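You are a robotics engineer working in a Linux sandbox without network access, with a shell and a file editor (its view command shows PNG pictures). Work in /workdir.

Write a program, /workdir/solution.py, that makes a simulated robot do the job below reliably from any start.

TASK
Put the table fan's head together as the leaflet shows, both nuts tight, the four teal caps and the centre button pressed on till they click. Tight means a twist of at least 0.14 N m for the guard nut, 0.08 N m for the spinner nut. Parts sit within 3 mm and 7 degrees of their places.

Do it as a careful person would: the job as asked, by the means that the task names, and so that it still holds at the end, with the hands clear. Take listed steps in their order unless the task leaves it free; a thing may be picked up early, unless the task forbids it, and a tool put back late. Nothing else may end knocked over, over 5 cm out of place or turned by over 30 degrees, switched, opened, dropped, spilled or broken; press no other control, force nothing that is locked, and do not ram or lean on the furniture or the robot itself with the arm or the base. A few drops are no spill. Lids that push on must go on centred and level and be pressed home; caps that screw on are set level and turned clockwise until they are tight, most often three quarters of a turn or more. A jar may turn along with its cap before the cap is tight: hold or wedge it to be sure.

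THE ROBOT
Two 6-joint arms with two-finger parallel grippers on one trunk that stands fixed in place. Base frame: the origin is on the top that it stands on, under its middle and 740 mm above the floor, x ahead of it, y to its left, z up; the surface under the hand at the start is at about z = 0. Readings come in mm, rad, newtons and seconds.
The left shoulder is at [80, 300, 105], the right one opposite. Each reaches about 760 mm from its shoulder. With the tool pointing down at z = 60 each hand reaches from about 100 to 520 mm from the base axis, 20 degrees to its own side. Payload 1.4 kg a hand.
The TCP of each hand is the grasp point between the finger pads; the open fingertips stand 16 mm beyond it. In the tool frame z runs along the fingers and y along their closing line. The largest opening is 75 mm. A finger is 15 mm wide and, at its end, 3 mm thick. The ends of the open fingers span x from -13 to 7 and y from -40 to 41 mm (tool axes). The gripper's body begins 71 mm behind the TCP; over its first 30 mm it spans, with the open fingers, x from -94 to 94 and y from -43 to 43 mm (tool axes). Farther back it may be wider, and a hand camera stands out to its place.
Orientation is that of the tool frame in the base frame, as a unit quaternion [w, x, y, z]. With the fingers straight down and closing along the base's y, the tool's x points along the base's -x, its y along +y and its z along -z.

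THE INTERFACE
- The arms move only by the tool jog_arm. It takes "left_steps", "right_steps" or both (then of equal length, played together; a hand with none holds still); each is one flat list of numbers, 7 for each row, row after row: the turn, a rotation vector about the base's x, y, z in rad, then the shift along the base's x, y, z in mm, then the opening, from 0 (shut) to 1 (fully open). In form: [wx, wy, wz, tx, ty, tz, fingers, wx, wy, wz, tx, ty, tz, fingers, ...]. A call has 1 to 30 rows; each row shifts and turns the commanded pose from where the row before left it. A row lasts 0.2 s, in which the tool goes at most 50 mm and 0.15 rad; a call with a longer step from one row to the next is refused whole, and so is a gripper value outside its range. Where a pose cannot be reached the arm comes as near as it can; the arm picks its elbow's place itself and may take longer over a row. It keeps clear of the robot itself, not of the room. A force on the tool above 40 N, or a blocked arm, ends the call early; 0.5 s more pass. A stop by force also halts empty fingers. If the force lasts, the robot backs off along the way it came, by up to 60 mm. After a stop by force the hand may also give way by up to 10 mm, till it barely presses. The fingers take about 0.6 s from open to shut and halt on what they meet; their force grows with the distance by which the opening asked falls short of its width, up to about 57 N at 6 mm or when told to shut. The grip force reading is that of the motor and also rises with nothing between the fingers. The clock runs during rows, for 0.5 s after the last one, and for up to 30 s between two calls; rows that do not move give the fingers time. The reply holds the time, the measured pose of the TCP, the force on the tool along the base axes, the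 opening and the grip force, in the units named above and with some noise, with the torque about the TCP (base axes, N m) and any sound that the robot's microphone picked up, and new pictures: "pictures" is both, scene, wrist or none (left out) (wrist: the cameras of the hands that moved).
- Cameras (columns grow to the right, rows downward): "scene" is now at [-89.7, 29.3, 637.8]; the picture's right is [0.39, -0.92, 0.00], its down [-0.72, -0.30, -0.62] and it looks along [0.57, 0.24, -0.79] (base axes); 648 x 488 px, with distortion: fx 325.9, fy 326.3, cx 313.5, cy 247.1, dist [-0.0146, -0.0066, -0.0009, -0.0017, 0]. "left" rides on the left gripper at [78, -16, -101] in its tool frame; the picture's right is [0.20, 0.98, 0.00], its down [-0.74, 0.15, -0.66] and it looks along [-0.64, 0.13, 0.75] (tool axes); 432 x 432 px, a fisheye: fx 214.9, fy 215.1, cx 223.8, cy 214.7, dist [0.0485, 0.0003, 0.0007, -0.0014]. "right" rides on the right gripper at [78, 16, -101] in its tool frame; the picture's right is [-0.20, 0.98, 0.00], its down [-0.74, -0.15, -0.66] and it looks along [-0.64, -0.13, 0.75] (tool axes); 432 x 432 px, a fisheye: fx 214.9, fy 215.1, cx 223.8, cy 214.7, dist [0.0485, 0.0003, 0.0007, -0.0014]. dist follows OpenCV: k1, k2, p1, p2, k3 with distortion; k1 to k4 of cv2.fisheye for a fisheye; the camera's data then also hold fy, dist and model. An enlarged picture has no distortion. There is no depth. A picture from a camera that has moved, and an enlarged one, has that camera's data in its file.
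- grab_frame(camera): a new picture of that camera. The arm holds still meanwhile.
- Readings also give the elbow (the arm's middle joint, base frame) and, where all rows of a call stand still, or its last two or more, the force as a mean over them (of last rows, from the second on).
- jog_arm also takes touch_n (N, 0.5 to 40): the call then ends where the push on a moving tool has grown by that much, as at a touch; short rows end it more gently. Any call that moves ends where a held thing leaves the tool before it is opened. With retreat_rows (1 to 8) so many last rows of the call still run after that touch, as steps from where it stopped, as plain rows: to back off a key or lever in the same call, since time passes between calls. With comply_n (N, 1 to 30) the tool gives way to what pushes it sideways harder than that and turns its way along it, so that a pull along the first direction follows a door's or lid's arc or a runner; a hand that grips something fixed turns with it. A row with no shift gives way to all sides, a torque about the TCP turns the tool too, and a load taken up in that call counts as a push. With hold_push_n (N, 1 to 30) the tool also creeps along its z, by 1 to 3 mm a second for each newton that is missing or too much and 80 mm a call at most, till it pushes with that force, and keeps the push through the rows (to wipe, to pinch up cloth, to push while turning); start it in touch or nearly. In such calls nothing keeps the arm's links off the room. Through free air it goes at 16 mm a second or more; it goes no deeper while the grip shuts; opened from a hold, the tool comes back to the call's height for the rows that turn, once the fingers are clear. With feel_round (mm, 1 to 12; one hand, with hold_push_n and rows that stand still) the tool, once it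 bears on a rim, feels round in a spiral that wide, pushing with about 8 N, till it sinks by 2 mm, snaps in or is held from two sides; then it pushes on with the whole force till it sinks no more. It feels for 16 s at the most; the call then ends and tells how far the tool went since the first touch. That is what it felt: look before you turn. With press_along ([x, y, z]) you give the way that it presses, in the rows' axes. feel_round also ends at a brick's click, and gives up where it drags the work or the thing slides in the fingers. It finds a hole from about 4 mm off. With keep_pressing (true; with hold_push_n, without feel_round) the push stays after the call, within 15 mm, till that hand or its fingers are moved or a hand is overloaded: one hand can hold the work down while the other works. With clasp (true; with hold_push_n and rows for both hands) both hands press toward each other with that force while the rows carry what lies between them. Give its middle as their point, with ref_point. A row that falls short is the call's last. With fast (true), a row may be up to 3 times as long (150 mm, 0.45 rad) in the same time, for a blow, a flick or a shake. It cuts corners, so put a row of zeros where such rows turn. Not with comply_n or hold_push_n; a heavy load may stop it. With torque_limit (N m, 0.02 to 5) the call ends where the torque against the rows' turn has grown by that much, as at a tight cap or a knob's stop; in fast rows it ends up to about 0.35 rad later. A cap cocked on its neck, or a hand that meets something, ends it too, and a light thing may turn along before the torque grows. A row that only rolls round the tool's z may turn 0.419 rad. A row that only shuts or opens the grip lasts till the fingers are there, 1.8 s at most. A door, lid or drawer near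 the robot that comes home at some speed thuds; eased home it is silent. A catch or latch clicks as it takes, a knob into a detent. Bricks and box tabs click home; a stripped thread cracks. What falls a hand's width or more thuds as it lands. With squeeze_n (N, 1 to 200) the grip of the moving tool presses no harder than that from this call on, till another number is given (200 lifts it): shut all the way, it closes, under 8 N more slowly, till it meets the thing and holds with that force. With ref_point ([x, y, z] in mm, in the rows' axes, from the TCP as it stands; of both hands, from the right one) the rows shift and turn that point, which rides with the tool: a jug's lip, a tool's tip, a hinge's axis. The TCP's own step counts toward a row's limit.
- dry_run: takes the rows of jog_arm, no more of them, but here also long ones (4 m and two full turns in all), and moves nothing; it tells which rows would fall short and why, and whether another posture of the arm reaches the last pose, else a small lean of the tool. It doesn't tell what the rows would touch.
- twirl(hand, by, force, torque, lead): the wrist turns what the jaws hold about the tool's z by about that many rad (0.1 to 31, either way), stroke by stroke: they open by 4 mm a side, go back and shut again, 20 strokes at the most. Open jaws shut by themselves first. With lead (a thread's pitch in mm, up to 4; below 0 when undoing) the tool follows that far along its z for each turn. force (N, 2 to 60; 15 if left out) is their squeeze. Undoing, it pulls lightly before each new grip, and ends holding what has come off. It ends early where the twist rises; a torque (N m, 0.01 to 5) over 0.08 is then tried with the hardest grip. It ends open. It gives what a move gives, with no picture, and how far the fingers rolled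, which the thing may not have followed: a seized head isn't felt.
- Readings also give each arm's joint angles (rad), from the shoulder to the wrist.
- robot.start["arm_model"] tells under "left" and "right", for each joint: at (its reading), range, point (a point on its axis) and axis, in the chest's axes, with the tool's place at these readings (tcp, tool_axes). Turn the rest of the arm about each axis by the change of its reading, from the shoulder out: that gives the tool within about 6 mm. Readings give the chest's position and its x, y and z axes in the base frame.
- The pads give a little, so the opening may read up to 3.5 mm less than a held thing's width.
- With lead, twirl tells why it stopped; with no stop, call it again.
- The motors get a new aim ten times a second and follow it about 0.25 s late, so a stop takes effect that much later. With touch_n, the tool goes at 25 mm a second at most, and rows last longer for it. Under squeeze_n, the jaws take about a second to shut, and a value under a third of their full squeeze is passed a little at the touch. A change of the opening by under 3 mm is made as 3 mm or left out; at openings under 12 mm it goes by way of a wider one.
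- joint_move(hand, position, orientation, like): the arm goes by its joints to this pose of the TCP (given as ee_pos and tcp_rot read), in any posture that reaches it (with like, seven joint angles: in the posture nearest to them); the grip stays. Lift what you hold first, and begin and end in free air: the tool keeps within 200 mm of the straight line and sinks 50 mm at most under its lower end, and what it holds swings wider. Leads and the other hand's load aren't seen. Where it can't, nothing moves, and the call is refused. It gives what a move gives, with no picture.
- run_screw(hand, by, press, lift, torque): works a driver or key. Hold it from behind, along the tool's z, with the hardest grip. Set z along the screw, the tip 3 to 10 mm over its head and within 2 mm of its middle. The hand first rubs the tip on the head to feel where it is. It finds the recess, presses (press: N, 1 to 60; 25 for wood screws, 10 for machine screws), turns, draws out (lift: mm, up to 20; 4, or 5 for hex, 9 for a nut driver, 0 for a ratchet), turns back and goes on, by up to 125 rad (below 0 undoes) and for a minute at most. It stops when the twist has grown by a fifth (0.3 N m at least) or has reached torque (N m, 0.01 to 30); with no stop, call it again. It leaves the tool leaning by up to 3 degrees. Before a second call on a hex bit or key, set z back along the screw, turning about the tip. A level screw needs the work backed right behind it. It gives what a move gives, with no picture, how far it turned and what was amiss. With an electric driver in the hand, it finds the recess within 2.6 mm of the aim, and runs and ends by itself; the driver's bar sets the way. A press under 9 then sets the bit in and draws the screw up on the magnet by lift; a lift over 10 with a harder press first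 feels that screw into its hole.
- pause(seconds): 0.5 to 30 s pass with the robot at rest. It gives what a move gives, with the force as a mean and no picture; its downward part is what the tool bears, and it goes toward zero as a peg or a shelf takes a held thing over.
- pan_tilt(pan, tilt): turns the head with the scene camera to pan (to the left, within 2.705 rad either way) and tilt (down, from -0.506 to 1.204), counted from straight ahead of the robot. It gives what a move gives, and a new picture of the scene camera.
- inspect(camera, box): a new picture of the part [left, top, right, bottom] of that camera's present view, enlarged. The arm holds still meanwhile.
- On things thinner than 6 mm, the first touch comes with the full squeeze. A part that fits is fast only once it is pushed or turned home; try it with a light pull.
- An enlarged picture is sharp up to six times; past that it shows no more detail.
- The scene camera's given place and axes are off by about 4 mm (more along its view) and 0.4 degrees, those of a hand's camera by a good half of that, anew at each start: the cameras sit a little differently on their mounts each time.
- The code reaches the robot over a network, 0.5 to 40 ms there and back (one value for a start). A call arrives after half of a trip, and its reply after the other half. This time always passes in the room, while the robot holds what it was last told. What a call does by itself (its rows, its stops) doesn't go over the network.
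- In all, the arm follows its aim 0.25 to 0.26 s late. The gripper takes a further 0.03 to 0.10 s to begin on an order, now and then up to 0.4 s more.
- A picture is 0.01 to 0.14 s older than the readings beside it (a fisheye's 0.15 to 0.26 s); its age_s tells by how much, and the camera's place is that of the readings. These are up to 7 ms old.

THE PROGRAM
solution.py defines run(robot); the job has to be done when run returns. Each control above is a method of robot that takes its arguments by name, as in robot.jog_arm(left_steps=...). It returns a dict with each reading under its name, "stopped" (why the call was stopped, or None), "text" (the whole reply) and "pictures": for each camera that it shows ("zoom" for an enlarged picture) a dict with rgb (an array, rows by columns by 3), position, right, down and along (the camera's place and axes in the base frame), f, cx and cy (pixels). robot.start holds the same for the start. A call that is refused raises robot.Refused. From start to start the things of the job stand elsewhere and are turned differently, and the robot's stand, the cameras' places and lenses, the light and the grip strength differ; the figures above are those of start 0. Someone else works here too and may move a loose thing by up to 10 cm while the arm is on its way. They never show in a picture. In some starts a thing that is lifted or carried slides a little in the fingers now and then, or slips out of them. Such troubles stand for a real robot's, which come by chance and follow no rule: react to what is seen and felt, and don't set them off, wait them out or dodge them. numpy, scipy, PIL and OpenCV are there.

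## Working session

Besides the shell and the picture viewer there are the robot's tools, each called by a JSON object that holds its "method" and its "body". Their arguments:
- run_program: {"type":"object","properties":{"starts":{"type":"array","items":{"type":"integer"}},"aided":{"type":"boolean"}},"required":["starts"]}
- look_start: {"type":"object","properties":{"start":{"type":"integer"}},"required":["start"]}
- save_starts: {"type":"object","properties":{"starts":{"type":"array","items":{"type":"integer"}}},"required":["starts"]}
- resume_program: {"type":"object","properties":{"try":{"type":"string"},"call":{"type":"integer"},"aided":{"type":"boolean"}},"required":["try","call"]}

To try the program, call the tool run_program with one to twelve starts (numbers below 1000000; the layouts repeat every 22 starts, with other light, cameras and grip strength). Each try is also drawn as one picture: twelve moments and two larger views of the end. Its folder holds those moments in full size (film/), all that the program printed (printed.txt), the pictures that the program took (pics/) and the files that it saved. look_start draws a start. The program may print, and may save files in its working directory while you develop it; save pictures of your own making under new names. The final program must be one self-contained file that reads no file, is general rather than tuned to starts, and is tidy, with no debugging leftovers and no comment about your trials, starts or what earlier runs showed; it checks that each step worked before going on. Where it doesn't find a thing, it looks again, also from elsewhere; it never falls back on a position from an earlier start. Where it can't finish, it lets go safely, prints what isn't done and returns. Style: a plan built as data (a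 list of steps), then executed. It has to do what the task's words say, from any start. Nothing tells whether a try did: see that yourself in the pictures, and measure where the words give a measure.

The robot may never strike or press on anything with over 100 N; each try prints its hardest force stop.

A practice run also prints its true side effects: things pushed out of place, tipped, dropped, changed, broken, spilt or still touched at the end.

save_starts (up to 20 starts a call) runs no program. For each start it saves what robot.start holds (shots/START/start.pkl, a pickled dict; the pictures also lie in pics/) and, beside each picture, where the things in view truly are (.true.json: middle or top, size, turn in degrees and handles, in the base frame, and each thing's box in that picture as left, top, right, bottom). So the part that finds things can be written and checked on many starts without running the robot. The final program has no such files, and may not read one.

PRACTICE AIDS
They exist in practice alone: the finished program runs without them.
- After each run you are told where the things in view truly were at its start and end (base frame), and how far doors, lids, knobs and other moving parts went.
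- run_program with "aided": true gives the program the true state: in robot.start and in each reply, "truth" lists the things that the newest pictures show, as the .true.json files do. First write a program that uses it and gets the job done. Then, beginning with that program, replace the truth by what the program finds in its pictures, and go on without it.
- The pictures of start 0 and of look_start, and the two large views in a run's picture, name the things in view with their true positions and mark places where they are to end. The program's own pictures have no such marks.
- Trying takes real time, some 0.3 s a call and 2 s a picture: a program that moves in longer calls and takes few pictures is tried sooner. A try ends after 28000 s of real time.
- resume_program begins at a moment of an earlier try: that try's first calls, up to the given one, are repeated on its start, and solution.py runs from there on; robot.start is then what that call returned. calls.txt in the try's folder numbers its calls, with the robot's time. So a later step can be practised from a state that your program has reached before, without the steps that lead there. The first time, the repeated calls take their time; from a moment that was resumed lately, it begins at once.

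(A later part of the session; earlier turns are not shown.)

{"method": "run_program", "body": {"starts": [1,2,4,6,8,9,12,13,14,15,18,19]}}

```text
start 1: the program ran to its end; ended at 1194 s after 845 calls; force stops 0; side effects: none; picture: runs/038_start1/film.png
truly, at the start (base frame, mm): rear guard middle [775.0, 83.0, 35.0], turned 180.0 degrees; shaft spacer middle [535.0, 260.0, 24.0], turned -180.0 degrees; fan propeller middle [642.0, 231.0, 21.0], turned 180.0 degrees; front guard middle [169.0, 112.0, 32.0], turned -5.0 degrees; spinner nut middle [305.0, 200.0, 20.0], turned -125.0 degrees; guard cap middle [470.0, 265.0, 18.0], turned 180.0 degrees; guard cap middle [414.0, 138.0, 18.0], turned 44.0 degrees; guard cap middle [371.0, 122.0, 18.0], turned -102.0 degrees; guard cap middle [303.0, 265.0, 18.0], turned 44.0 degrees; centre button middle [227.0, 258.0, 18.0], turned -55.0 degrees; fan head leaflet middle [467.0, -166.0, 133.0], turned 178.0 degrees; fan job board middle [510.0, 145.0, 21.0], turned 180.0 degrees; fan housing middle [510.0, 100.0, 69.0], turned 180.0 degrees; stabiliser job board middle [510.0, -63.0, -173.0], turned 180.0 degrees
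truly, at the end (base frame, mm): rear guard middle [510.0, 100.0, 97.0], turned -179.0 degrees; fan propeller middle [508.0, 105.0, 108.0], turned 166.0 degrees; front guard middle [510.0, 99.0, 128.0], turned 1.0 degrees; guard nut middle [510.0, 100.0, 82.0], turned -58.0 degrees; spinner nut middle [510.0, 100.0, 127.0], turned -82.0 degrees; guard cap middle [447.0, 34.0, 117.0], turned -149.0 degrees; guard cap middle [573.0, 166.0, 117.0], turned 41.0 degrees; guard cap middle [576.0, 37.0, 117.0], turned -55.0 degrees; guard cap middle [444.0, 162.0, 117.0], turned 3.0 degrees; centre button middle [510.0, 99.0, 150.0], turned -20.0 degrees; fan head leaflet middle [467.0, -166.0, 133.0], turned 178.0 degrees; fan job board middle [510.0, 145.0, 21.0], turned 180.0 degrees; fan housing middle [510.0, 100.0, 69.0], turned 180.0 degrees; stabiliser job board middle [510.0, -63.0, -173.0], turned 180.0 degrees
[190] press cap 1 on: no way to set the cap
[260] The fan's head is put together.

start 2: the program ran to its end; ended at 735 s after 574 calls; force stops 0; side effects: none; picture: runs/038_start2/film.png
truly, at the start (base frame, mm): rear guard middle [775.0, 83.0, 35.0], turned 180.0 degrees; shaft spacer middle [535.0, 260.0, 24.0], turned -180.0 degrees; fan propeller middle [641.0, 278.0, 21.0], turned 159.0 degrees; front guard middle [260.0, 83.0, 32.0], turned 180.0 degrees; guard nut middle [476.0, 197.0, 17.0], turned 100.0 degrees; spinner nut middle [403.0, 124.0, 20.0], turned 87.0 degrees; guard cap middle [323.0, 265.0, 18.0], turned -54.0 degrees; guard cap middle [473.0, 275.0, 18.0], turned 95.0 degrees; guard cap middle [356.0, 242.0, 18.0], turned 107.0 degrees; guard cap middle [316.0, 203.0, 18.0], turned -9.0 degrees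; centre button middle [234.0, 271.0, 18.0], turned 124.0 degrees; fan head leaflet middle [439.0, -161.0, 133.0], turned -174.0 degrees; fan job board middle [510.0, 145.0, 21.0], turned 180.0 degrees; fan housing middle [510.0, 100.0, 69.0], turned 180.0 degrees
truly, at the end (base frame, mm): rear guard middle [486.0, 137.0, 97.0], turned -178.0 degrees; shaft spacer middle [486.0, 136.0, 93.0], turned 163.0 degrees; fan propeller middle [486.0, 142.0, 108.0], turned 139.0 degrees; front guard middle [235.0, 119.0, 32.0], turned -180.0 degrees; guard nut middle [486.0, 137.0, 82.0], turned 5.0 degrees; spinner nut middle [486.0, 137.0, 133.0], turned 103.0 degrees; guard cap middle [298.0, 301.0, 18.0], turned -54.0 degrees; guard cap middle [448.0, 312.0, 18.0], turned 95.0 degrees; guard cap middle [331.0, 278.0, 18.0], turned 107.0 degrees; guard cap middle [291.0, 239.0, 18.0], turned -9.0 degrees; centre button middle [209.0, 307.0, 18.0], turned 124.0 degrees; fan head leaflet middle [439.0, -161.0, 133.0], turned -174.0 degrees; fan housing middle [486.0, 137.0, 69.0], turned 180.0 degrees; fan job board middle [485.0, 182.0, 21.0], turned -180.0 degrees
[129] put the propeller on: a pose is out of reach
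[157] start the spinner nut: a pose is out of reach
[161] start the spinner nut: a pose is out of reach
[175] start the spinner nut: a pose is out of reach
[181] start the spinner nut: a pose is out of reach
[181] start the spinner nut: the arm was stopped: stopped in row 17 (left hand): the arm was blocked
[181] start the spinner nut: the arm was stopped: stopped in row 11 (left hand): the held thing left the tool
[182] Not done: start the spinner nut; tighten the spinner nut; put the front guard on; press cap 1 on; press cap 2 on; press cap 3 on; press cap 4 on; press the centre button on

start 4: the program ran to its end; ended at 1055 s after 738 calls; force stops 0; side effects: fan front guard is still touched; picture: runs/038_start4/film.png
truly, at the start (base frame, mm): rear guard middle [775.0, 83.0, 35.0], turned 180.0 degrees; shaft spacer middle [535.0, 260.0, 24.0], turned -180.0 degrees; fan propeller middle [701.0, 275.0, 21.0], turned 123.0 degrees; front guard middle [192.0, 43.0, 32.0], turned 2.0 degrees; guard nut middle [490.0, 205.0, 17.0], turned -180.0 degrees; spinner nut middle [369.0, 193.0, 20.0], turned -85.0 degrees; guard cap middle [382.0, 152.0, 18.0], turned -175.0 degrees; guard cap middle [294.0, 192.0, 18.0], turned 151.0 degrees; guard cap middle [362.0, 100.0, 18.0], turned -174.0 degrees; guard cap middle [415.0, 249.0, 18.0], turned 83.0 degrees; centre button middle [243.0, 199.0, 18.0], turned -177.0 degrees; fan head leaflet middle [548.0, -165.0, 133.0], turned 173.0 degrees; fan job board middle [510.0, 145.0, 21.0], turned 180.0 degrees; fan housing middle [510.0, 100.0, 69.0], turned -180.0 degrees
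truly, at the end (base frame, mm): rear guard middle [510.0, 100.0, 97.0], turned -180.0 degrees; shaft spacer middle [510.0, 100.0, 93.0], turned -178.0 degrees; fan propeller middle [513.0, 104.0, 108.0], turned 100.0 degrees; front guard middle [185.0, 56.0, 37.0], turned 2.0 degrees; guard nut middle [510.0, 100.0, 82.0], turned 96.0 degrees; spinner nut middle [510.0, 100.0, 127.0], turned -29.0 degrees; guard cap middle [382.0, 152.0, 18.0], turned -175.0 degrees; guard cap middle [294.0, 192.0, 18.0], turned 151.0 degrees; guard cap middle [362.0, 100.0, 18.0], turned -174.0 degrees; centre button middle [243.0, 199.0, 18.0], turned -177.0 degrees; fan head leaflet middle [548.0, -165.0, 133.0], turned 173.0 degrees; fan housing middle [510.0, 100.0, 69.0], turned 179.0 degrees; fan job board middle [510.0, 145.0, 21.0], turned 180.0 degrees
[191] tighten the spinner nut: the arm was stopped: stopped in row 3 (left hand): the held thing left the tool
[195] tighten the spinner nut: the arm was stopped: stopped in row 2 (left hand): the held thing left the tool
[199] tighten the spinner nut: the arm was stopped: stopped in row 3 (left hand): the held thing left the tool
[203] tighten the spinner nut: the arm was stopped: stopped in row 3 (left hand): the held thing left the tool
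[212] put the front guard on: no free way for the hand
[212] put the front guard on: no free way for the hand
[212] put the front guard on: no room on the board for the front guard
[212] put the front guard on: no room on the board for the front guard
[212] put the front guard on: no room on the board for the front guard
[212] put the front guard on: no room on the board for the front guard
[212] take the hand clear: no room on the board for the front guard
[212] take the hand clear: no room on the board for the front guard
[212] take the hand clear: no room on the board for the front guard
[212] take the hand clear: no room on the board for the front guard
[212] take the hand clear: no room on the board for the front guard
[212] take the hand clear: no room on the board for the front guard
[212] Not done: put the front guard on; press cap 1 on; press cap 2 on; press cap 3 on; press cap 4 on; press the centre button on; take the hand clear

start 6: the program ran to its end; ended at 538 s after 410 calls; force stops 0; side effects: none; picture: runs/038_start6/film.png
truly, at the start (base frame, mm): rear guard middle [775.0, 83.0, 35.0], turned 180.0 degrees; shaft spacer middle [535.0, 260.0, 24.0], turned -180.0 degrees; fan propeller middle [749.0, 266.0, 21.0], turned 60.0 degrees; front guard middle [169.0, 121.0, 32.0], turned 90.0 degrees; guard nut middle [514.0, 201.0, 17.0], turned 144.0 degrees; spinner nut middle [365.0, 194.0, 20.0], turned 163.0 degrees; guard cap middle [308.0, 152.0, 18.0], turned 106.0 degrees; guard cap middle [357.0, 124.0, 18.0], turned 21.0 degrees; guard cap middle [297.0, 255.0, 18.0], turned -133.0 degrees; guard cap middle [340.0, 265.0, 18.0], turned 111.0 degrees; centre button middle [230.0, 237.0, 18.0], turned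 171.0 degrees; fan head leaflet middle [463.0, -170.0, 133.0], turned -178.0 degrees; fan job board middle [510.0, 145.0, 21.0], turned -180.0 degrees; fan housing middle [510.0, 100.0, 69.0], turned -180.0 degrees
truly, at the end (base frame, mm): rear guard middle [510.0, 100.0, 97.0], turned -180.0 degrees; shaft spacer middle [510.0, 99.0, 93.0], turned 163.0 degrees; fan propeller middle [749.0, 266.0, 21.0], turned 60.0 degrees; front guard middle [169.0, 121.0, 32.0], turned 90.0 degrees; guard nut middle [510.0, 100.0, 82.0], turned 48.0 degrees; spinner nut middle [365.0, 194.0, 20.0], turned 163.0 degrees; guard cap middle [308.0, 152.0, 18.0], turned 106.0 degrees; guard cap middle [357.0, 124.0, 18.0], turned 21.0 degrees; guard cap middle [297.0, 255.0, 18.0], turned -133.0 degrees; guard cap middle [340.0, 265.0, 18.0], turned 111.0 degrees; centre button middle [230.0, 237.0, 18.0], turned 171.0 degrees; fan head leaflet middle [463.0, -170.0, 133.0], turned -178.0 degrees; fan job board middle [510.0, 145.0, 21.0], turned 180.0 degrees; fan housing middle [510.0, 100.0, 69.0], turned 179.0 degrees
[135] put the propeller on: a pose is out of reach
[135] put the propeller on: no room on the board for the propeller
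[135] put the propeller on: no room on the board for the propeller
[135] put the propeller on: no room on the board for the propeller
[135] put the propeller on: no room on the board for the propeller
[135] put the propeller on: no room on the board for the propeller
[136] Not done: put the propeller on; start the spinner nut; tighten the spinner nut; put the front guard on; press cap 1 on; press cap 2 on; press cap 3 on; press cap 4 on; press the centre button on

start 8: the program ran to its end; ended at 1297 s after 864 calls; force stops 0; side effects: none; picture: runs/038_start8/film.png
truly, at the start (base frame, mm): rear guard middle [677.0, 70.0, 35.0], turned 79.0 degrees; shaft spacer middle [535.0, 260.0, 24.0], turned -180.0 degrees; fan propeller middle [638.0, 264.0, 21.0], turned -109.0 degrees; front guard middle [260.0, 83.0, 32.0], turned -180.0 degrees; guard nut middle [490.0, 205.0, 17.0], turned -180.0 degrees; spinner nut middle [440.0, 175.0, 20.0], turned 179.0 degrees; guard cap middle [294.0, 262.0, 18.0], turned 111.0 degrees; guard cap middle [405.0, 250.0, 18.0], turned 29.0 degrees; guard cap middle [341.0, 211.0, 18.0], turned 100.0 degrees; guard cap middle [377.0, 200.0, 18.0], turned 31.0 degrees; centre button middle [228.0, 256.0, 18.0], turned -70.0 degrees; fan head leaflet middle [480.0, -165.0, 133.0], turned 180.0 degrees; fan job board middle [510.0, 145.0, 21.0], turned -180.0 degrees; fan housing middle [510.0, 100.0, 69.0], turned -180.0 degrees
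truly, at the end (base frame, mm): rear guard middle [510.0, 100.0, 97.0], turned 91.0 degrees; fan propeller middle [506.0, 96.0, 108.0], turned -82.0 degrees; front guard middle [509.0, 100.0, 128.0], turned -179.0 degrees; guard cap middle [294.0, 262.0, 18.0], turned 111.0 degrees; guard cap middle [405.0, 250.0, 18.0], turned 29.0 degrees; guard cap middle [641.0, 173.0, 18.0], turned 53.0 degrees; guard cap middle [377.0, 200.0, 18.0], turned 31.0 degrees; centre button middle [228.0, 256.0, 18.0], turned -70.0 degrees; fan head leaflet middle [480.0, -165.0, 133.0], turned 180.0 degrees; fan job board middle [510.0, 145.0, 21.0], turned 180.0 degrees; fan housing middle [510.0, 100.0, 69.0], turned 179.0 degrees
[120] tighten the guard nut: the arm was stopped: stopped in row 3 (left hand): the held thing left the tool
[181] put the front guard on: the arm was stopped: stopped in row 7 (left hand): the held thing left the tool
[202] press cap 1 on: no way to set the cap
[257] press cap 1 on: the cap does not go on
[257] press cap 1 on: no room on the board for the cap
[257] press cap 1 on: no room on the board for the cap
[257] press cap 1 on: no room on the board for the cap
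[257] press cap 1 on: no room on the board for the cap
[260] Not done: press cap 1 on; press cap 2 on; press cap 3 on; press cap 4 on; press the centre button on

start 9: the program ran to its end; ended at 1309 s after 935 calls; force stops 0; side effects: none; picture: runs/038_start9/film.png
truly, at the start (base frame, mm): rear guard middle [775.0, 83.0, 35.0], turned -180.0 degrees; shaft spacer middle [535.0, 260.0, 24.0], turned -180.0 degrees; fan propeller middle [698.0, 261.0, 21.0], turned -177.0 degrees; front guard middle [195.0, 96.0, 32.0], turned -180.0 degrees; guard nut middle [490.0, 205.0, 17.0], turned -180.0 degrees; spinner nut middle [572.0, 271.0, 20.0], turned 82.0 degrees; guard cap middle [332.0, 105.0, 18.0], turned 138.0 degrees; guard cap middle [422.0, 265.0, 18.0], turned -180.0 degrees; guard cap middle [389.0, 126.0, 18.0], turned 109.0 degrees; guard cap middle [425.0, 214.0, 18.0], turned -121.0 degrees; centre button middle [228.0, 294.0, 18.0], turned -113.0 degrees; fan head leaflet middle [484.0, -181.0, 133.0], turned 175.0 degrees; fan job board middle [510.0, 145.0, 21.0], turned -180.0 degrees; fan housing middle [510.0, 100.0, 69.0], turned -180.0 degrees; stabiliser job board middle [510.0, -63.0, -173.0], turned 180.0 degrees
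truly, at the end (base frame, mm): rear guard middle [510.0, 100.0, 97.0], turned -178.0 degrees; fan propeller middle [508.0, 104.0, 108.0], turned 169.0 degrees; front guard middle [510.0, 100.0, 128.0], turned -178.0 degrees; guard nut middle [510.0, 100.0, 82.0], turned 100.0 degrees; spinner nut middle [510.0, 100.0, 127.0], turned 107.0 degrees; guard cap middle [576.0, 37.0, 117.0], turned -167.0 degrees; guard cap middle [573.0, 166.0, 117.0], turned 156.0 degrees; guard cap middle [444.0, 162.0, 117.0], turned 87.0 degrees; guard cap middle [448.0, 33.0, 117.0], turned -106.0 degrees; centre button middle [510.0, 100.0, 150.0], turned -165.0 degrees; fan head leaflet middle [484.0, -181.0, 133.0], turned 175.0 degrees; fan job board middle [510.0, 145.0, 21.0], turned 180.0 degrees; fan housing middle [510.0, 100.0, 69.0], turned 180.0 degrees; stabiliser job board middle [510.0, -63.0, -173.0], turned 180.0 degrees
[186] tighten the spinner nut: the arm was stopped: stopped in row 2 (left hand): the held thing left the tool
[287] The fan's head is put together.

start 12: the program ran to its end; ended at 1120 s after 783 calls; force stops 0; side effects: fan front guard is still touched; picture: runs/038_start12/film.png
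truly, at the start (base frame, mm): rear guard middle [775.0, 83.0, 35.0], turned 180.0 degrees; shaft spacer middle [535.0, 260.0, 24.0], turned -180.0 degrees; fan propeller middle [645.0, 258.0, 21.0], turned 86.0 degrees; front guard middle [162.0, 99.0, 32.0], turned -176.0 degrees; guard nut middle [503.0, 183.0, 17.0], turned 16.0 degrees; spinner nut middle [321.0, 97.0, 20.0], turned 57.0 degrees; guard cap middle [371.0, 211.0, 18.0], turned 66.0 degrees; guard cap middle [345.0, 150.0, 18.0], turned -128.0 degrees; guard cap middle [405.0, 101.0, 18.0], turned -74.0 degrees; guard cap middle [380.0, 138.0, 18.0], turned 158.0 degrees; centre button middle [263.0, 300.0, 18.0], turned -84.0 degrees; fan head leaflet middle [487.0, -181.0, 133.0], turned 173.0 degrees; fan job board middle [510.0, 145.0, 21.0], turned 180.0 degrees; fan housing middle [510.0, 100.0, 69.0], turned -180.0 degrees; stabiliser job board middle [510.0, -63.0, -173.0], turned 180.0 degrees
truly, at the end (base frame, mm): rear guard middle [512.0, 99.0, 97.0], turned -180.0 degrees; shaft spacer middle [512.0, 99.0, 93.0], turned 161.0 degrees; fan propeller middle [517.0, 100.0, 108.0], turned 66.0 degrees; front guard middle [510.0, 100.0, 143.0], turned 177.0 degrees; guard nut middle [512.0, 99.0, 82.0], turned -3.0 degrees; spinner nut middle [512.0, 99.0, 127.0], turned 119.0 degrees; guard cap middle [372.0, 210.0, 18.0], turned 67.0 degrees; guard cap middle [347.0, 149.0, 18.0], turned -128.0 degrees; guard cap middle [361.0, 57.0, 18.0], turned -81.0 degrees; guard cap middle [382.0, 137.0, 18.0], turned 158.0 degrees; centre button middle [264.0, 299.0, 18.0], turned -84.0 degrees; fan housing middle [512.0, 99.0, 69.0], turned 179.0 degrees; fan head leaflet middle [487.0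, -181.0, 133.0], turned 173.0 degrees; fan job board middle [512.0, 144.0, 21.0], turned -180.0 degrees; stabiliser job board middle [510.0, -63.0, -173.0], turned 180.0 degrees
[211] put the front guard on: the arm was stopped: stopped in row 6 (left hand): the held thing left the tool
[247] put the front guard on: the front guard does not go on
[247] put the front guard on: no room on the board for the front guard
[247] put the front guard on: no room on the board for the front guard
[247] put the front guard on: no room on the board for the front guard
[247] put the front guard on: no room on the board for the front guard
[247] take the hand clear: no room on the board for the front guard
[247] take the hand clear: no room on the board for the front guard
[247] take the hand clear: no room on the board for the front guard
[247] take the hand clear: no room on the board for the front guard
[247] take the hand clear: no room on the board for the front guard
[247] take the hand clear: no room on the board for the front guard
[247] Not done: put the front guard on; press cap 1 on; press cap 2 on; press cap 3 on; press cap 4 on; press the centre button on; take the hand clear

start 13: the program ran to its end; ended at 525 s after 392 calls; force stops 0; side effects: fan blade is still touched; picture: runs/038_start13/film.png
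truly, at the start (base frame, mm): rear guard middle [775.0, 83.0, 35.0], turned -180.0 degrees; shaft spacer middle [535.0, 260.0, 24.0], turned -180.0 degrees; fan propeller middle [690.0, 264.0, 21.0], turned 69.0 degrees; front guard middle [206.0, 107.0, 32.0], turned 10.0 degrees; guard nut middle [490.0, 205.0, 17.0], turned -180.0 degrees; spinner nut middle [412.0, 105.0, 20.0], turned 128.0 degrees; guard cap middle [346.0, 128.0, 18.0], turned 123.0 degrees; guard cap middle [356.0, 231.0, 18.0], turned -31.0 degrees; guard cap middle [416.0, 161.0, 18.0], turned 77.0 degrees; guard cap middle [424.0, 265.0, 18.0], turned 7.0 degrees; centre button middle [206.0, 321.0, 13.0], turned 158.0 degrees; fan job board middle [510.0, 145.0, 21.0], turned -180.0 degrees; fan housing middle [510.0, 100.0, 69.0], turned -180.0 degrees; fan head leaflet middle [584.0, -146.0, 133.0], turned -179.0 degrees
truly, at the end (base frame, mm): rear guard middle [510.0, 100.0, 97.0], turned -180.0 degrees; shaft spacer middle [510.0, 100.0, 93.0], turned 164.0 degrees; fan propeller middle [631.0, 198.0, 51.0], turned 78.0 degrees; front guard middle [206.0, 107.0, 32.0], turned 10.0 degrees; guard nut middle [510.0, 100.0, 82.0], turned 97.0 degrees; spinner nut middle [351.0, 66.0, 20.0], turned 119.0 degrees; guard cap middle [346.0, 128.0, 18.0], turned 123.0 degrees; guard cap middle [356.0, 231.0, 18.0], turned -31.0 degrees; guard cap middle [416.0, 161.0, 18.0], turned 77.0 degrees; guard cap middle [424.0, 265.0, 18.0], turned 7.0 degrees; fan job board middle [510.0, 145.0, 21.0], turned 180.0 degrees; fan housing middle [510.0, 100.0, 69.0], turned 179.0 degrees; fan head leaflet middle [584.0, -146.0, 133.0], turned -179.0 degrees
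[128] put the propeller on: a pose is out of reach
[133] put the propeller on: no free way for the hand
[133] put the propeller on: no room on the board for the propeller
[133] put the propeller on: no room on the board for the propeller
[133] put the propeller on: no room on the board for the propeller
[133] put the propeller on: no room on the board for the propeller
[133] take the hand clear: no room on the board for the propeller
[133] take the hand clear: no room on the board for the propeller
[133] take the hand clear: no room on the board for the propeller
[133] take the hand clear: no room on the board for the propeller
[133] take the hand clear: no room on the board for the propeller
[133] take the hand clear: no room on the board for the propeller
[133] Not done: put the propeller on; start the spinner nut; tighten the spinner nut; put the front guard on; press cap 1 on; press cap 2 on; press cap 3 on; press cap 4 on; press the centre button on; take the hand clear

start 14: the program ran to its end; ended at 384 s after 377 calls; force stops 0; side effects: fan rear guard is still touched; picture: runs/038_start14/film.png
truly, at the start (base frame, mm): rear guard middle [775.0, 83.0, 35.0], turned 180.0 degrees; shaft spacer middle [535.0, 260.0, 24.0], turned -180.0 degrees; fan propeller middle [642.0, 231.0, 21.0], turned 180.0 degrees; front guard middle [289.0, 111.0, 32.0], turned -168.0 degrees; guard nut middle [519.0, 205.0, 17.0], turned -178.0 degrees; spinner nut middle [423.0, 133.0, 20.0], turned 27.0 degrees; guard cap middle [385.0, 253.0, 18.0], turned -20.0 degrees; guard cap middle [435.0, 175.0, 18.0], turned -64.0 degrees; guard cap middle [305.0, 237.0, 18.0], turned 3.0 degrees; guard cap middle [434.0, 224.0, 18.0], turned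 157.0 degrees; centre button middle [161.0, 91.0, 18.0], turned -2.0 degrees; fan job board middle [510.0, 145.0, 21.0], turned 180.0 degrees; fan housing middle [510.0, 100.0, 69.0], turned 180.0 degrees; fan head leaflet middle [583.0, -147.0, 133.0], turned -177.0 degrees
truly, at the end (base frame, mm): rear guard middle [511.0, 101.0, 104.0], turned 180.0 degrees; shaft spacer middle [535.0, 260.0, 24.0], turned -180.0 degrees; fan propeller middle [642.0, 231.0, 21.0], turned -180.0 degrees; front guard middle [289.0, 111.0, 32.0], turned -168.0 degrees; guard nut middle [469.0, 267.0, 17.0], turned -171.0 degrees; spinner nut middle [390.0, 203.0, 20.0], turned 35.0 degrees; guard cap middle [385.0, 253.0, 18.0], turned -20.0 degrees; guard cap middle [413.0, 289.0, 18.0], turned -64.0 degrees; guard cap middle [305.0, 237.0, 18.0], turned 3.0 degrees; guard cap middle [434.0, 224.0, 18.0], turned 157.0 degrees; centre button middle [161.0, 91.0, 18.0], turned -2.0 degrees; fan housing middle [510.0, 100.0, 69.0], turned -179.0 degrees; fan job board middle [510.0, 145.0, 21.0], turned -180.0 degrees; fan head leaflet middle [583.0, -147.0, 133.0], turned -177.0 degrees
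[64] put the rear guard on: a pose is out of reach
[130] put the rear guard on: the rear guard does not go on
[130] put the rear guard on: no room on the board for the rear guard
[130] put the rear guard on: no room on the board for the rear guard
[130] put the rear guard on: no room on the board for the rear guard
[130] put the rear guard on: no room on the board for the rear guard
[130] take the hand clear: no room on the board for the rear guard
[130] take the hand clear: no room on the board for the rear guard
[130] take the hand clear: no room on the board for the rear guard
[130] take the hand clear: no room on the board for the rear guard
[130] take the hand clear: no room on the board for the rear guard
[130] take the hand clear: no room on the board for the rear guard
[130] Not done: put the rear guard on; start the guard nut; tighten the guard nut; put the spacer on; put the propeller on; start the spinner nut; tighten the spinner nut; put the front guard on; press cap 1 on; press cap 2 on; press cap 3 on; press cap 4 on; press the centre button on; take the hand clear

start 15: the program ran to its end; ended at 281 s after 312 calls; force stops 0; side effects: fan rear guard is still touched; picture: runs/038_start15/film.png
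truly, at the start (base frame, mm): rear guard middle [775.0, 83.0, 35.0], turned 180.0 degrees; shaft spacer middle [535.0, 260.0, 24.0], turned -180.0 degrees; fan propeller middle [663.0, 278.0, 21.0], turned 108.0 degrees; front guard middle [205.0, 77.0, 32.0], turned -176.0 degrees; guard nut middle [490.0, 205.0, 17.0], turned 180.0 degrees; spinner nut middle [376.0, 202.0, 20.0], turned -164.0 degrees; guard cap middle [334.0, 205.0, 18.0], turned -54.0 degrees; guard cap middle [302.0, 197.0, 18.0], turned -75.0 degrees; guard cap middle [322.0, 261.0, 18.0], turned 15.0 degrees; guard cap middle [427.0, 270.0, 18.0], turned -34.0 degrees; fan head leaflet middle [505.0, -176.0, 133.0], turned -179.0 degrees; fan job board middle [510.0, 145.0, 21.0], turned -180.0 degrees; fan housing middle [510.0, 100.0, 69.0], turned -180.0 degrees
truly, at the end (base frame, mm): rear guard middle [509.0, 99.0, 104.0], turned -175.0 degrees; fan propeller middle [663.0, 278.0, 21.0], turned 108.0 degrees; front guard middle [205.0, 77.0, 32.0], turned -176.0 degrees; spinner nut middle [376.0, 202.0, 20.0], turned -164.0 degrees; guard cap middle [334.0, 205.0, 18.0], turned -54.0 degrees; guard cap middle [302.0, 197.0, 18.0], turned -75.0 degrees; guard cap middle [322.0, 261.0, 18.0], turned 15.0 degrees; centre button middle [184.0, 254.0, 18.0], turned 135.0 degrees; fan housing middle [509.0, 100.0, 69.0], turned -180.0 degrees; fan job board middle [510.0, 145.0, 21.0], turned 180.0 degrees; fan head leaflet middle [505.0, -176.0, 133.0], turned -179.0 degrees
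[56] put the rear guard on: the rear guard has slid in the fingers
[126] put the rear guard on: the rear guard does not go on
[126] put the rear guard on: no room on the board for the rear guard
[126] put the rear guard on: no room on the board for the rear guard
[126] put the rear guard on: no room on the board for the rear guard
[126] put the rear guard on: no room on the board for the rear guard
[126] take the hand clear: no room on the board for the rear guard
[126] take the hand clear: no room on the board for the rear guard
[126] take the hand clear: no room on the board for the rear guard
[126] take the hand clear: no room on the board for the rear guard
[126] take the hand clear: no room on the board for the rear guard
[126] take the hand clear: no room on the board for the rear guard
[126] Not done: put the rear guard on; start the guard nut; tighten the guard nut; put the spacer on; put the propeller on; start the spinner nut; tighten the spinner nut; put the front guard on; press cap 1 on; press cap 2 on; press cap 3 on; press cap 4 on; press the centre button on; take the hand clear

start 18: the program ran to its end; ended at 1283 s after 900 calls; force stops 0; side effects: none; picture: runs/038_start18/film.png
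truly, at the start (base frame, mm): rear guard middle [676.0, 76.0, 35.0], turned -177.0 degrees; shaft spacer middle [535.0, 260.0, 24.0], turned -180.0 degrees; fan propeller middle [693.0, 269.0, 21.0], turned -89.0 degrees; front guard middle [181.0, 108.0, 32.0], turned 170.0 degrees; guard nut middle [490.0, 205.0, 17.0], turned 180.0 degrees; spinner nut middle [367.0, 167.0, 20.0], turned 132.0 degrees; guard cap middle [366.0, 267.0, 18.0], turned 90.0 degrees; guard cap middle [381.0, 214.0, 18.0], turned 148.0 degrees; guard cap middle [327.0, 218.0, 18.0], turned 170.0 degrees; guard cap middle [369.0, 99.0, 18.0], turned -123.0 degrees; centre button middle [234.0, 277.0, 18.0], turned 89.0 degrees; fan head leaflet middle [515.0, -165.0, 133.0], turned 176.0 degrees; fan job board middle [510.0, 145.0, 21.0], turned -180.0 degrees; fan housing middle [510.0, 100.0, 69.0], turned -180.0 degrees
truly, at the end (base frame, mm): rear guard middle [510.0, 100.0, 97.0], turned -178.0 degrees; fan propeller middle [505.0, 98.0, 108.0], turned -109.0 degrees; front guard middle [510.0, 100.0, 128.0], turned -178.0 degrees; guard nut middle [510.0, 100.0, 82.0], turned 100.0 degrees; spinner nut middle [510.0, 100.0, 127.0], turned -180.0 degrees; guard cap middle [448.0, 34.0, 117.0], turned 72.0 degrees; guard cap middle [573.0, 166.0, 117.0], turned 118.0 degrees; guard cap middle [576.0, 37.0, 117.0], turned -154.0 degrees; guard cap middle [444.0, 162.0, 117.0], turned -140.0 degrees; centre button middle [510.0, 100.0, 150.0], turned 103.0 degrees; fan head leaflet middle [515.0, -165.0, 133.0], turned 176.0 degrees; fan job board middle [510.0, 145.0, 21.0], turned 180.0 degrees; fan housing middle [510.0, 100.0, 69.0], turned 180.0 degrees
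[158] tighten the spinner nut: the arm was stopped: stopped in row 3 (left hand): the held thing left the tool
[162] tighten the spinner nut: the arm was stopped: stopped in row 3 (left hand): the held thing left the tool
[166] tighten the spinner nut: the arm was stopped: stopped in row 3 (left hand): the held thing left the tool
[268] The fan's head is put together.

start 19: the program ran to its end; ended at 2082 s after 1578 calls; force stops 0; side effects: none; picture: runs/038_start19/film.png
truly, at the start (base frame, mm): rear guard middle [775.0, 83.0, 35.0], turned 180.0 degrees; shaft spacer middle [535.0, 260.0, 24.0], turned -180.0 degrees; fan propeller middle [651.0, 251.0, 21.0], turned -86.0 degrees; front guard middle [260.0, 83.0, 32.0], turned 180.0 degrees; guard nut middle [460.0, 219.0, 17.0], turned 80.0 degrees; spinner nut middle [633.0, 106.0, 20.0], turned -104.0 degrees; guard cap middle [373.0, 148.0, 18.0], turned -161.0 degrees; guard cap middle [408.0, 136.0, 18.0], turned 118.0 degrees; guard cap middle [374.0, 111.0, 18.0], turned -93.0 degrees; guard cap middle [400.0, 184.0, 18.0], turned -99.0 degrees; centre button middle [239.0, 305.0, 18.0], turned 162.0 degrees; fan head leaflet middle [472.0, -177.0, 133.0], turned 176.0 degrees; fan job board middle [510.0, 145.0, 21.0], turned -180.0 degrees; fan housing middle [510.0, 100.0, 69.0], turned -180.0 degrees
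truly, at the end (base frame, mm): rear guard middle [510.0, 100.0, 97.0], turned -178.0 degrees; fan propeller middle [506.0, 98.0, 108.0], turned -105.0 degrees; front guard middle [510.0, 100.0, 128.0], turned -178.0 degrees; guard nut middle [510.0, 100.0, 82.0], turned 57.0 degrees; spinner nut middle [510.0, 100.0, 127.0], turned -4.0 degrees; guard cap middle [577.0, 38.0, 117.0], turned -121.0 degrees; guard cap middle [448.0, 33.0, 117.0], turned 171.0 degrees; guard cap middle [444.0, 162.0, 117.0], turned -110.0 degrees; guard cap middle [573.0, 166.0, 117.0], turned -106.0 degrees; centre button middle [510.0, 100.0, 150.0], turned 121.0 degrees; fan head leaflet middle [472.0, -177.0, 133.0], turned 176.0 degrees; fan job board middle [510.0, 145.0, 21.0], turned 180.0 degrees; fan housing middle [510.0, 100.0, 69.0], turned -180.0 degrees
[42] clear the way for the guards: a pose is out of reach
[150] put the propeller on: the propeller does not sit right
[163] start the spinner nut: a pose is out of reach
[196] tighten the spinner nut: the arm was stopped: stopped in row 3 (left hand): the held thing left the tool
[274] press cap 1 on: the cap does not go on
[279] press cap 1 on: no way to set the cap
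[326] press cap 1 on: the cap does not go on
[364] press cap 1 on: the cap does not go on
[369] press cap 1 on: no way to set the cap
[459] The fan's head is put together.
```

```bash
cd /workdir/dev; wc -l *.py; cat f_hand.py
```

```text
    97 a_geom.py
    87 b_mesh.py
    98 base.py
   220 c_view.py
    43 cal1.py
    29 cal2.py
     4 cal3.py
    99 d_parts.py
    16 dv.py
    27 e1.py
    19 e2.py
    30 e3.py
    15 e4.py
   126 e_arm.py
     4 ed.py
    18 f1.py
    41 f2.py
    45 f3.py
    30 f4.py
    13 f5.py
    20 f6.py
    22 f7.py
    42 f8.py
    16 f9.py
   173 f_hand.py
    13 full.py
   109 g_room.py
    98 g_spot.py
   161 h_bench.py
   151 h_find.py
   264 i_grip.py
   269 j_fit.py
    40 kin.py
    22 lay.py
    11 mont.py
    62 n_plan.py
    18 reach.py
    12 reach2.py
    17 t1.py
     9 t2.py
    22 t3.py
    19 t4.py
    24 t5.py
    20 t6.py
    55 tools.py
    21 x1.py
    18 x2.py
    21 x3.py
    13 x4.py
    17 x5.py
     3 x6.py
    64 x_debug.py
  2887 total


# ---------------------------------------------------------------- the hand and its camera

FULL_OPENING = 75.0
STILL = np.zeros(6)


class Trouble(Exception):
    """A move or a step has not gone as it should."""


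def camera_of(picture):
    return pose(picture["position"], rotation_of([picture["right"], picture["down"], picture["along"]]))


class Hand:
    """The left hand, moved and seen in true coordinates.

    aim holds the joint angles at which the last command is expected to leave the arm; moves are steps from there.
    """

    def __init__(self, robot):
        self.robot, self.arm, self.opening = robot, Arm(robot.start), FULL_OPENING
        self.sounds = []
        self.note(robot.pause(seconds=0.5))
        self.aim = self.here()
        self.lens = robot.grab_frame(camera="left")["pictures"]["left"]
        self.mount = inverse(self.read) @ camera_of(self.lens)

    def note(self, reply):
        w, x, y, z = reply["left_tcp_rot"]
        self.read = pose(reply["left_ee_pos"], Rotation.from_quat([x, y, z, w]).as_matrix())
        self.joints = np.array(reply["left_joint angles"])[self.arm.moving]
        self.force, self.moment = np.array(reply.get("left_mean force", reply["left_force"])), np.array(reply["left_moment"])
        self.width, self.stopped, self.reply = reply["left_gripper_width"], reply["stopped"], reply
        self.sounds += [line for line in reply["text"].splitlines() if line.startswith("heard")]

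    def rest(self):
        """Waits till the arm stands still."""
        stopped = self.stopped
        for _ in range(5):
            before = self.read
            self.note(self.robot.pause(seconds=0.5))
            if np.linalg.norm(gap(self.read, before)[:3]) < 0.8:
                break
        self.stopped = stopped

    @property
    def at(self):
        return self.arm.true_pose(self.joints, self.read)

    @property
    def tip(self):
        return carry(self.at, TIP)

    def here(self):
        """The joint readings, refined by the pose reading."""
        joints = self.arm.solve(self.at, self.joints, -1.0)
        return self.joints if joints is None else joints

    def trim(self, share=1.0):
        """Corrects the aim by where the arm has come to rest in free air."""
        self.aim = self.aim + share * (self.here() - self.aim)

    def rows(self, path, pace):
        """Rows for jog_arm along a path of joint angles, and the angles after each; the tool goes at most pace mm in a row."""
        rows, stops = [], []
        for start, end in zip(path, path[1:]):
            count = 1
            while np.abs(end - start).max() > 1e-6:
                joints = [start + (end - start) * k / count for k in range(count + 1)]
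                poses = [self.arm.read_pose(angles) for angles in joints]
                steps = np.array([gap(b, a) for a, b in zip(poses, poses[1:])])
                excess = max(np.linalg.norm(steps[:, :3], axis=1).max() / pace, np.linalg.norm(steps[:, 3:], axis=1).max() / 0.145)
                if excess <= 1:
                    rows, stops = rows + list(steps), stops + joints[1:]
                    break
                count = max(count + 1, int(count * excess))
        return rows, stops

    def flat(self, rows):
        return [float(value) for row in rows for value in (*row[3:], *row[:3], self.opening / FULL_OPENING)]

    def drive(self, path, pace=20.0, before=0, after=1, **options):
        """Commands a path of joint angles, with so many still rows before and after it."""
        low, high = self.arm.limits.T
        rows, stops = self.rows([self.aim, *(np.clip(joints, low + 0.01, high - 0.01) for joints in path)], pace)
        stops = [self.aim] * before + stops + [stops[-1] if stops else self.aim] * after
        rows = [STILL] * before + rows + [STILL] * after
        for first in range(0, len(rows), 30):
            self.note(self.robot.jog_arm(left_steps=self.flat(rows[first:first + 30]), **options))
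            self.aim = self.here() if self.stopped else stops[:first + 30][-1]
            if self.stopped and "torque" in self.stopped:
                break
            if self.stopped:
                raise Trouble(f"the arm was stopped: {self.stopped.split(';')[0]}")

    def chain(self, poses):
        """The joint angles that lead from here through the poses."""
        path = [self.joints]
        for goal in poses:
            path.append(self.arm.solve(goal, path[-1]))
            if path[-1] is None:
                raise Trouble("a pose is out of reach")
        return path[1:]

    def follow(self, poses, pace=20.0, pushes=None, **options):
        """Goes through the poses; at each it pushes down with its one of the pushes (N)."""
        path = self.chain(poses)
        if pushes is not None:
            path = [joints + self.arm.strain(joints, TIP, -push * UP) for joints, push in zip(path, pushes)]
        self.drive(path, pace, **options)

    def glide(self, goal, pace=20.0, **options):
        """Moves along a straight line."""
        self.follow(between(self.at, goal), pace, **options)

    def settle(self, goal, across=0.6, upright=1.2, tries=7):
        """Creeps to the goal, in free air, till the readings are that near to it."""
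        for _ in range(tries):
            miss = gap(goal, self.at)
            if math.hypot(*miss[:2]) < across and abs(miss[2]) < upright and np.linalg.norm(miss[3:]) < DEG:
                break
            self.trim(0.9)
            self.glide(goal, np.clip(np.linalg.norm(miss[:3]) / 6, 0.5, 6.0))

    def sink(self, goal, push):
        """Creeps straight down till the tool is at the goal or bears on something, and then pushes down (N)."""
        self.trim()
        height = self.at[2, 3] - goal[2, 3]
        for left in np.arange(height - 2.5, -6.0, -2.5):
            self.follow([shifted(goal, left * UP)], 0.7)
            if self.at[2, 3] < goal[2, 3] + 0.5 or self.force[2] > 2.0:
                break
        self.follow([shifted(goal, (self.at[2, 3] - goal[2, 3] - 0.5) * UP)], 2.0, [push], after=2)

    def set_fingers(self, opening, **options):
        self.opening = min(opening, FULL_OPENING)
        self.drive([], **options)

    def has_clicked(self):
        return any("snap" in sound or "click" in sound for sound in self.sounds)

    def view_of(self, picture):
        view = View(picture, self.at @ self.mount)
        view.joints, view.read = self.joints, self.read
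        return view

    def frame(self):
        return self.view_of(self.robot.grab_frame(camera="left")["pictures"]["left"])

    def zoom(self, points, border=4.0):
        """An enlarged view of the points and a border (mm) around them, or None if they are out of sight."""
        wide = View(self.lens, self.at @ self.mount)
        pixels = wide.pixels(points)
        pixels = pixels[wide.shows(pixels)]
        if len(pixels) < 0.3 * len(points):
            return None
        middle = (pixels.min(0) + pixels.max(0)) / 2
        half = max(np.ptp(pixels, axis=0).max() / 2 + border * wide.scale(np.mean(points, 0)), 30)
        box = np.clip(np.r_[middle - half, middle + half], 0, np.tile(wide.size - 1, 2))
        return self.view_of(self.robot.inspect(camera="left", box=[float(edge) for edge in box])["pictures"]["zoom"])

    def fingers(self):
        return finger_mesh(self.width), self.at


def between(start, goal, length=12.0, angle=0.1):
    """Poses along the straight line from start (left out) to goal."""
    step = gap(goal, start)
    count = math.ceil(max(np.linalg.norm(step[:3]) / length, np.linalg.norm(step[3:]) / angle, 1e-6))
    return [nudged(start, step * k / count) for k in range(1, count + 1)]
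```

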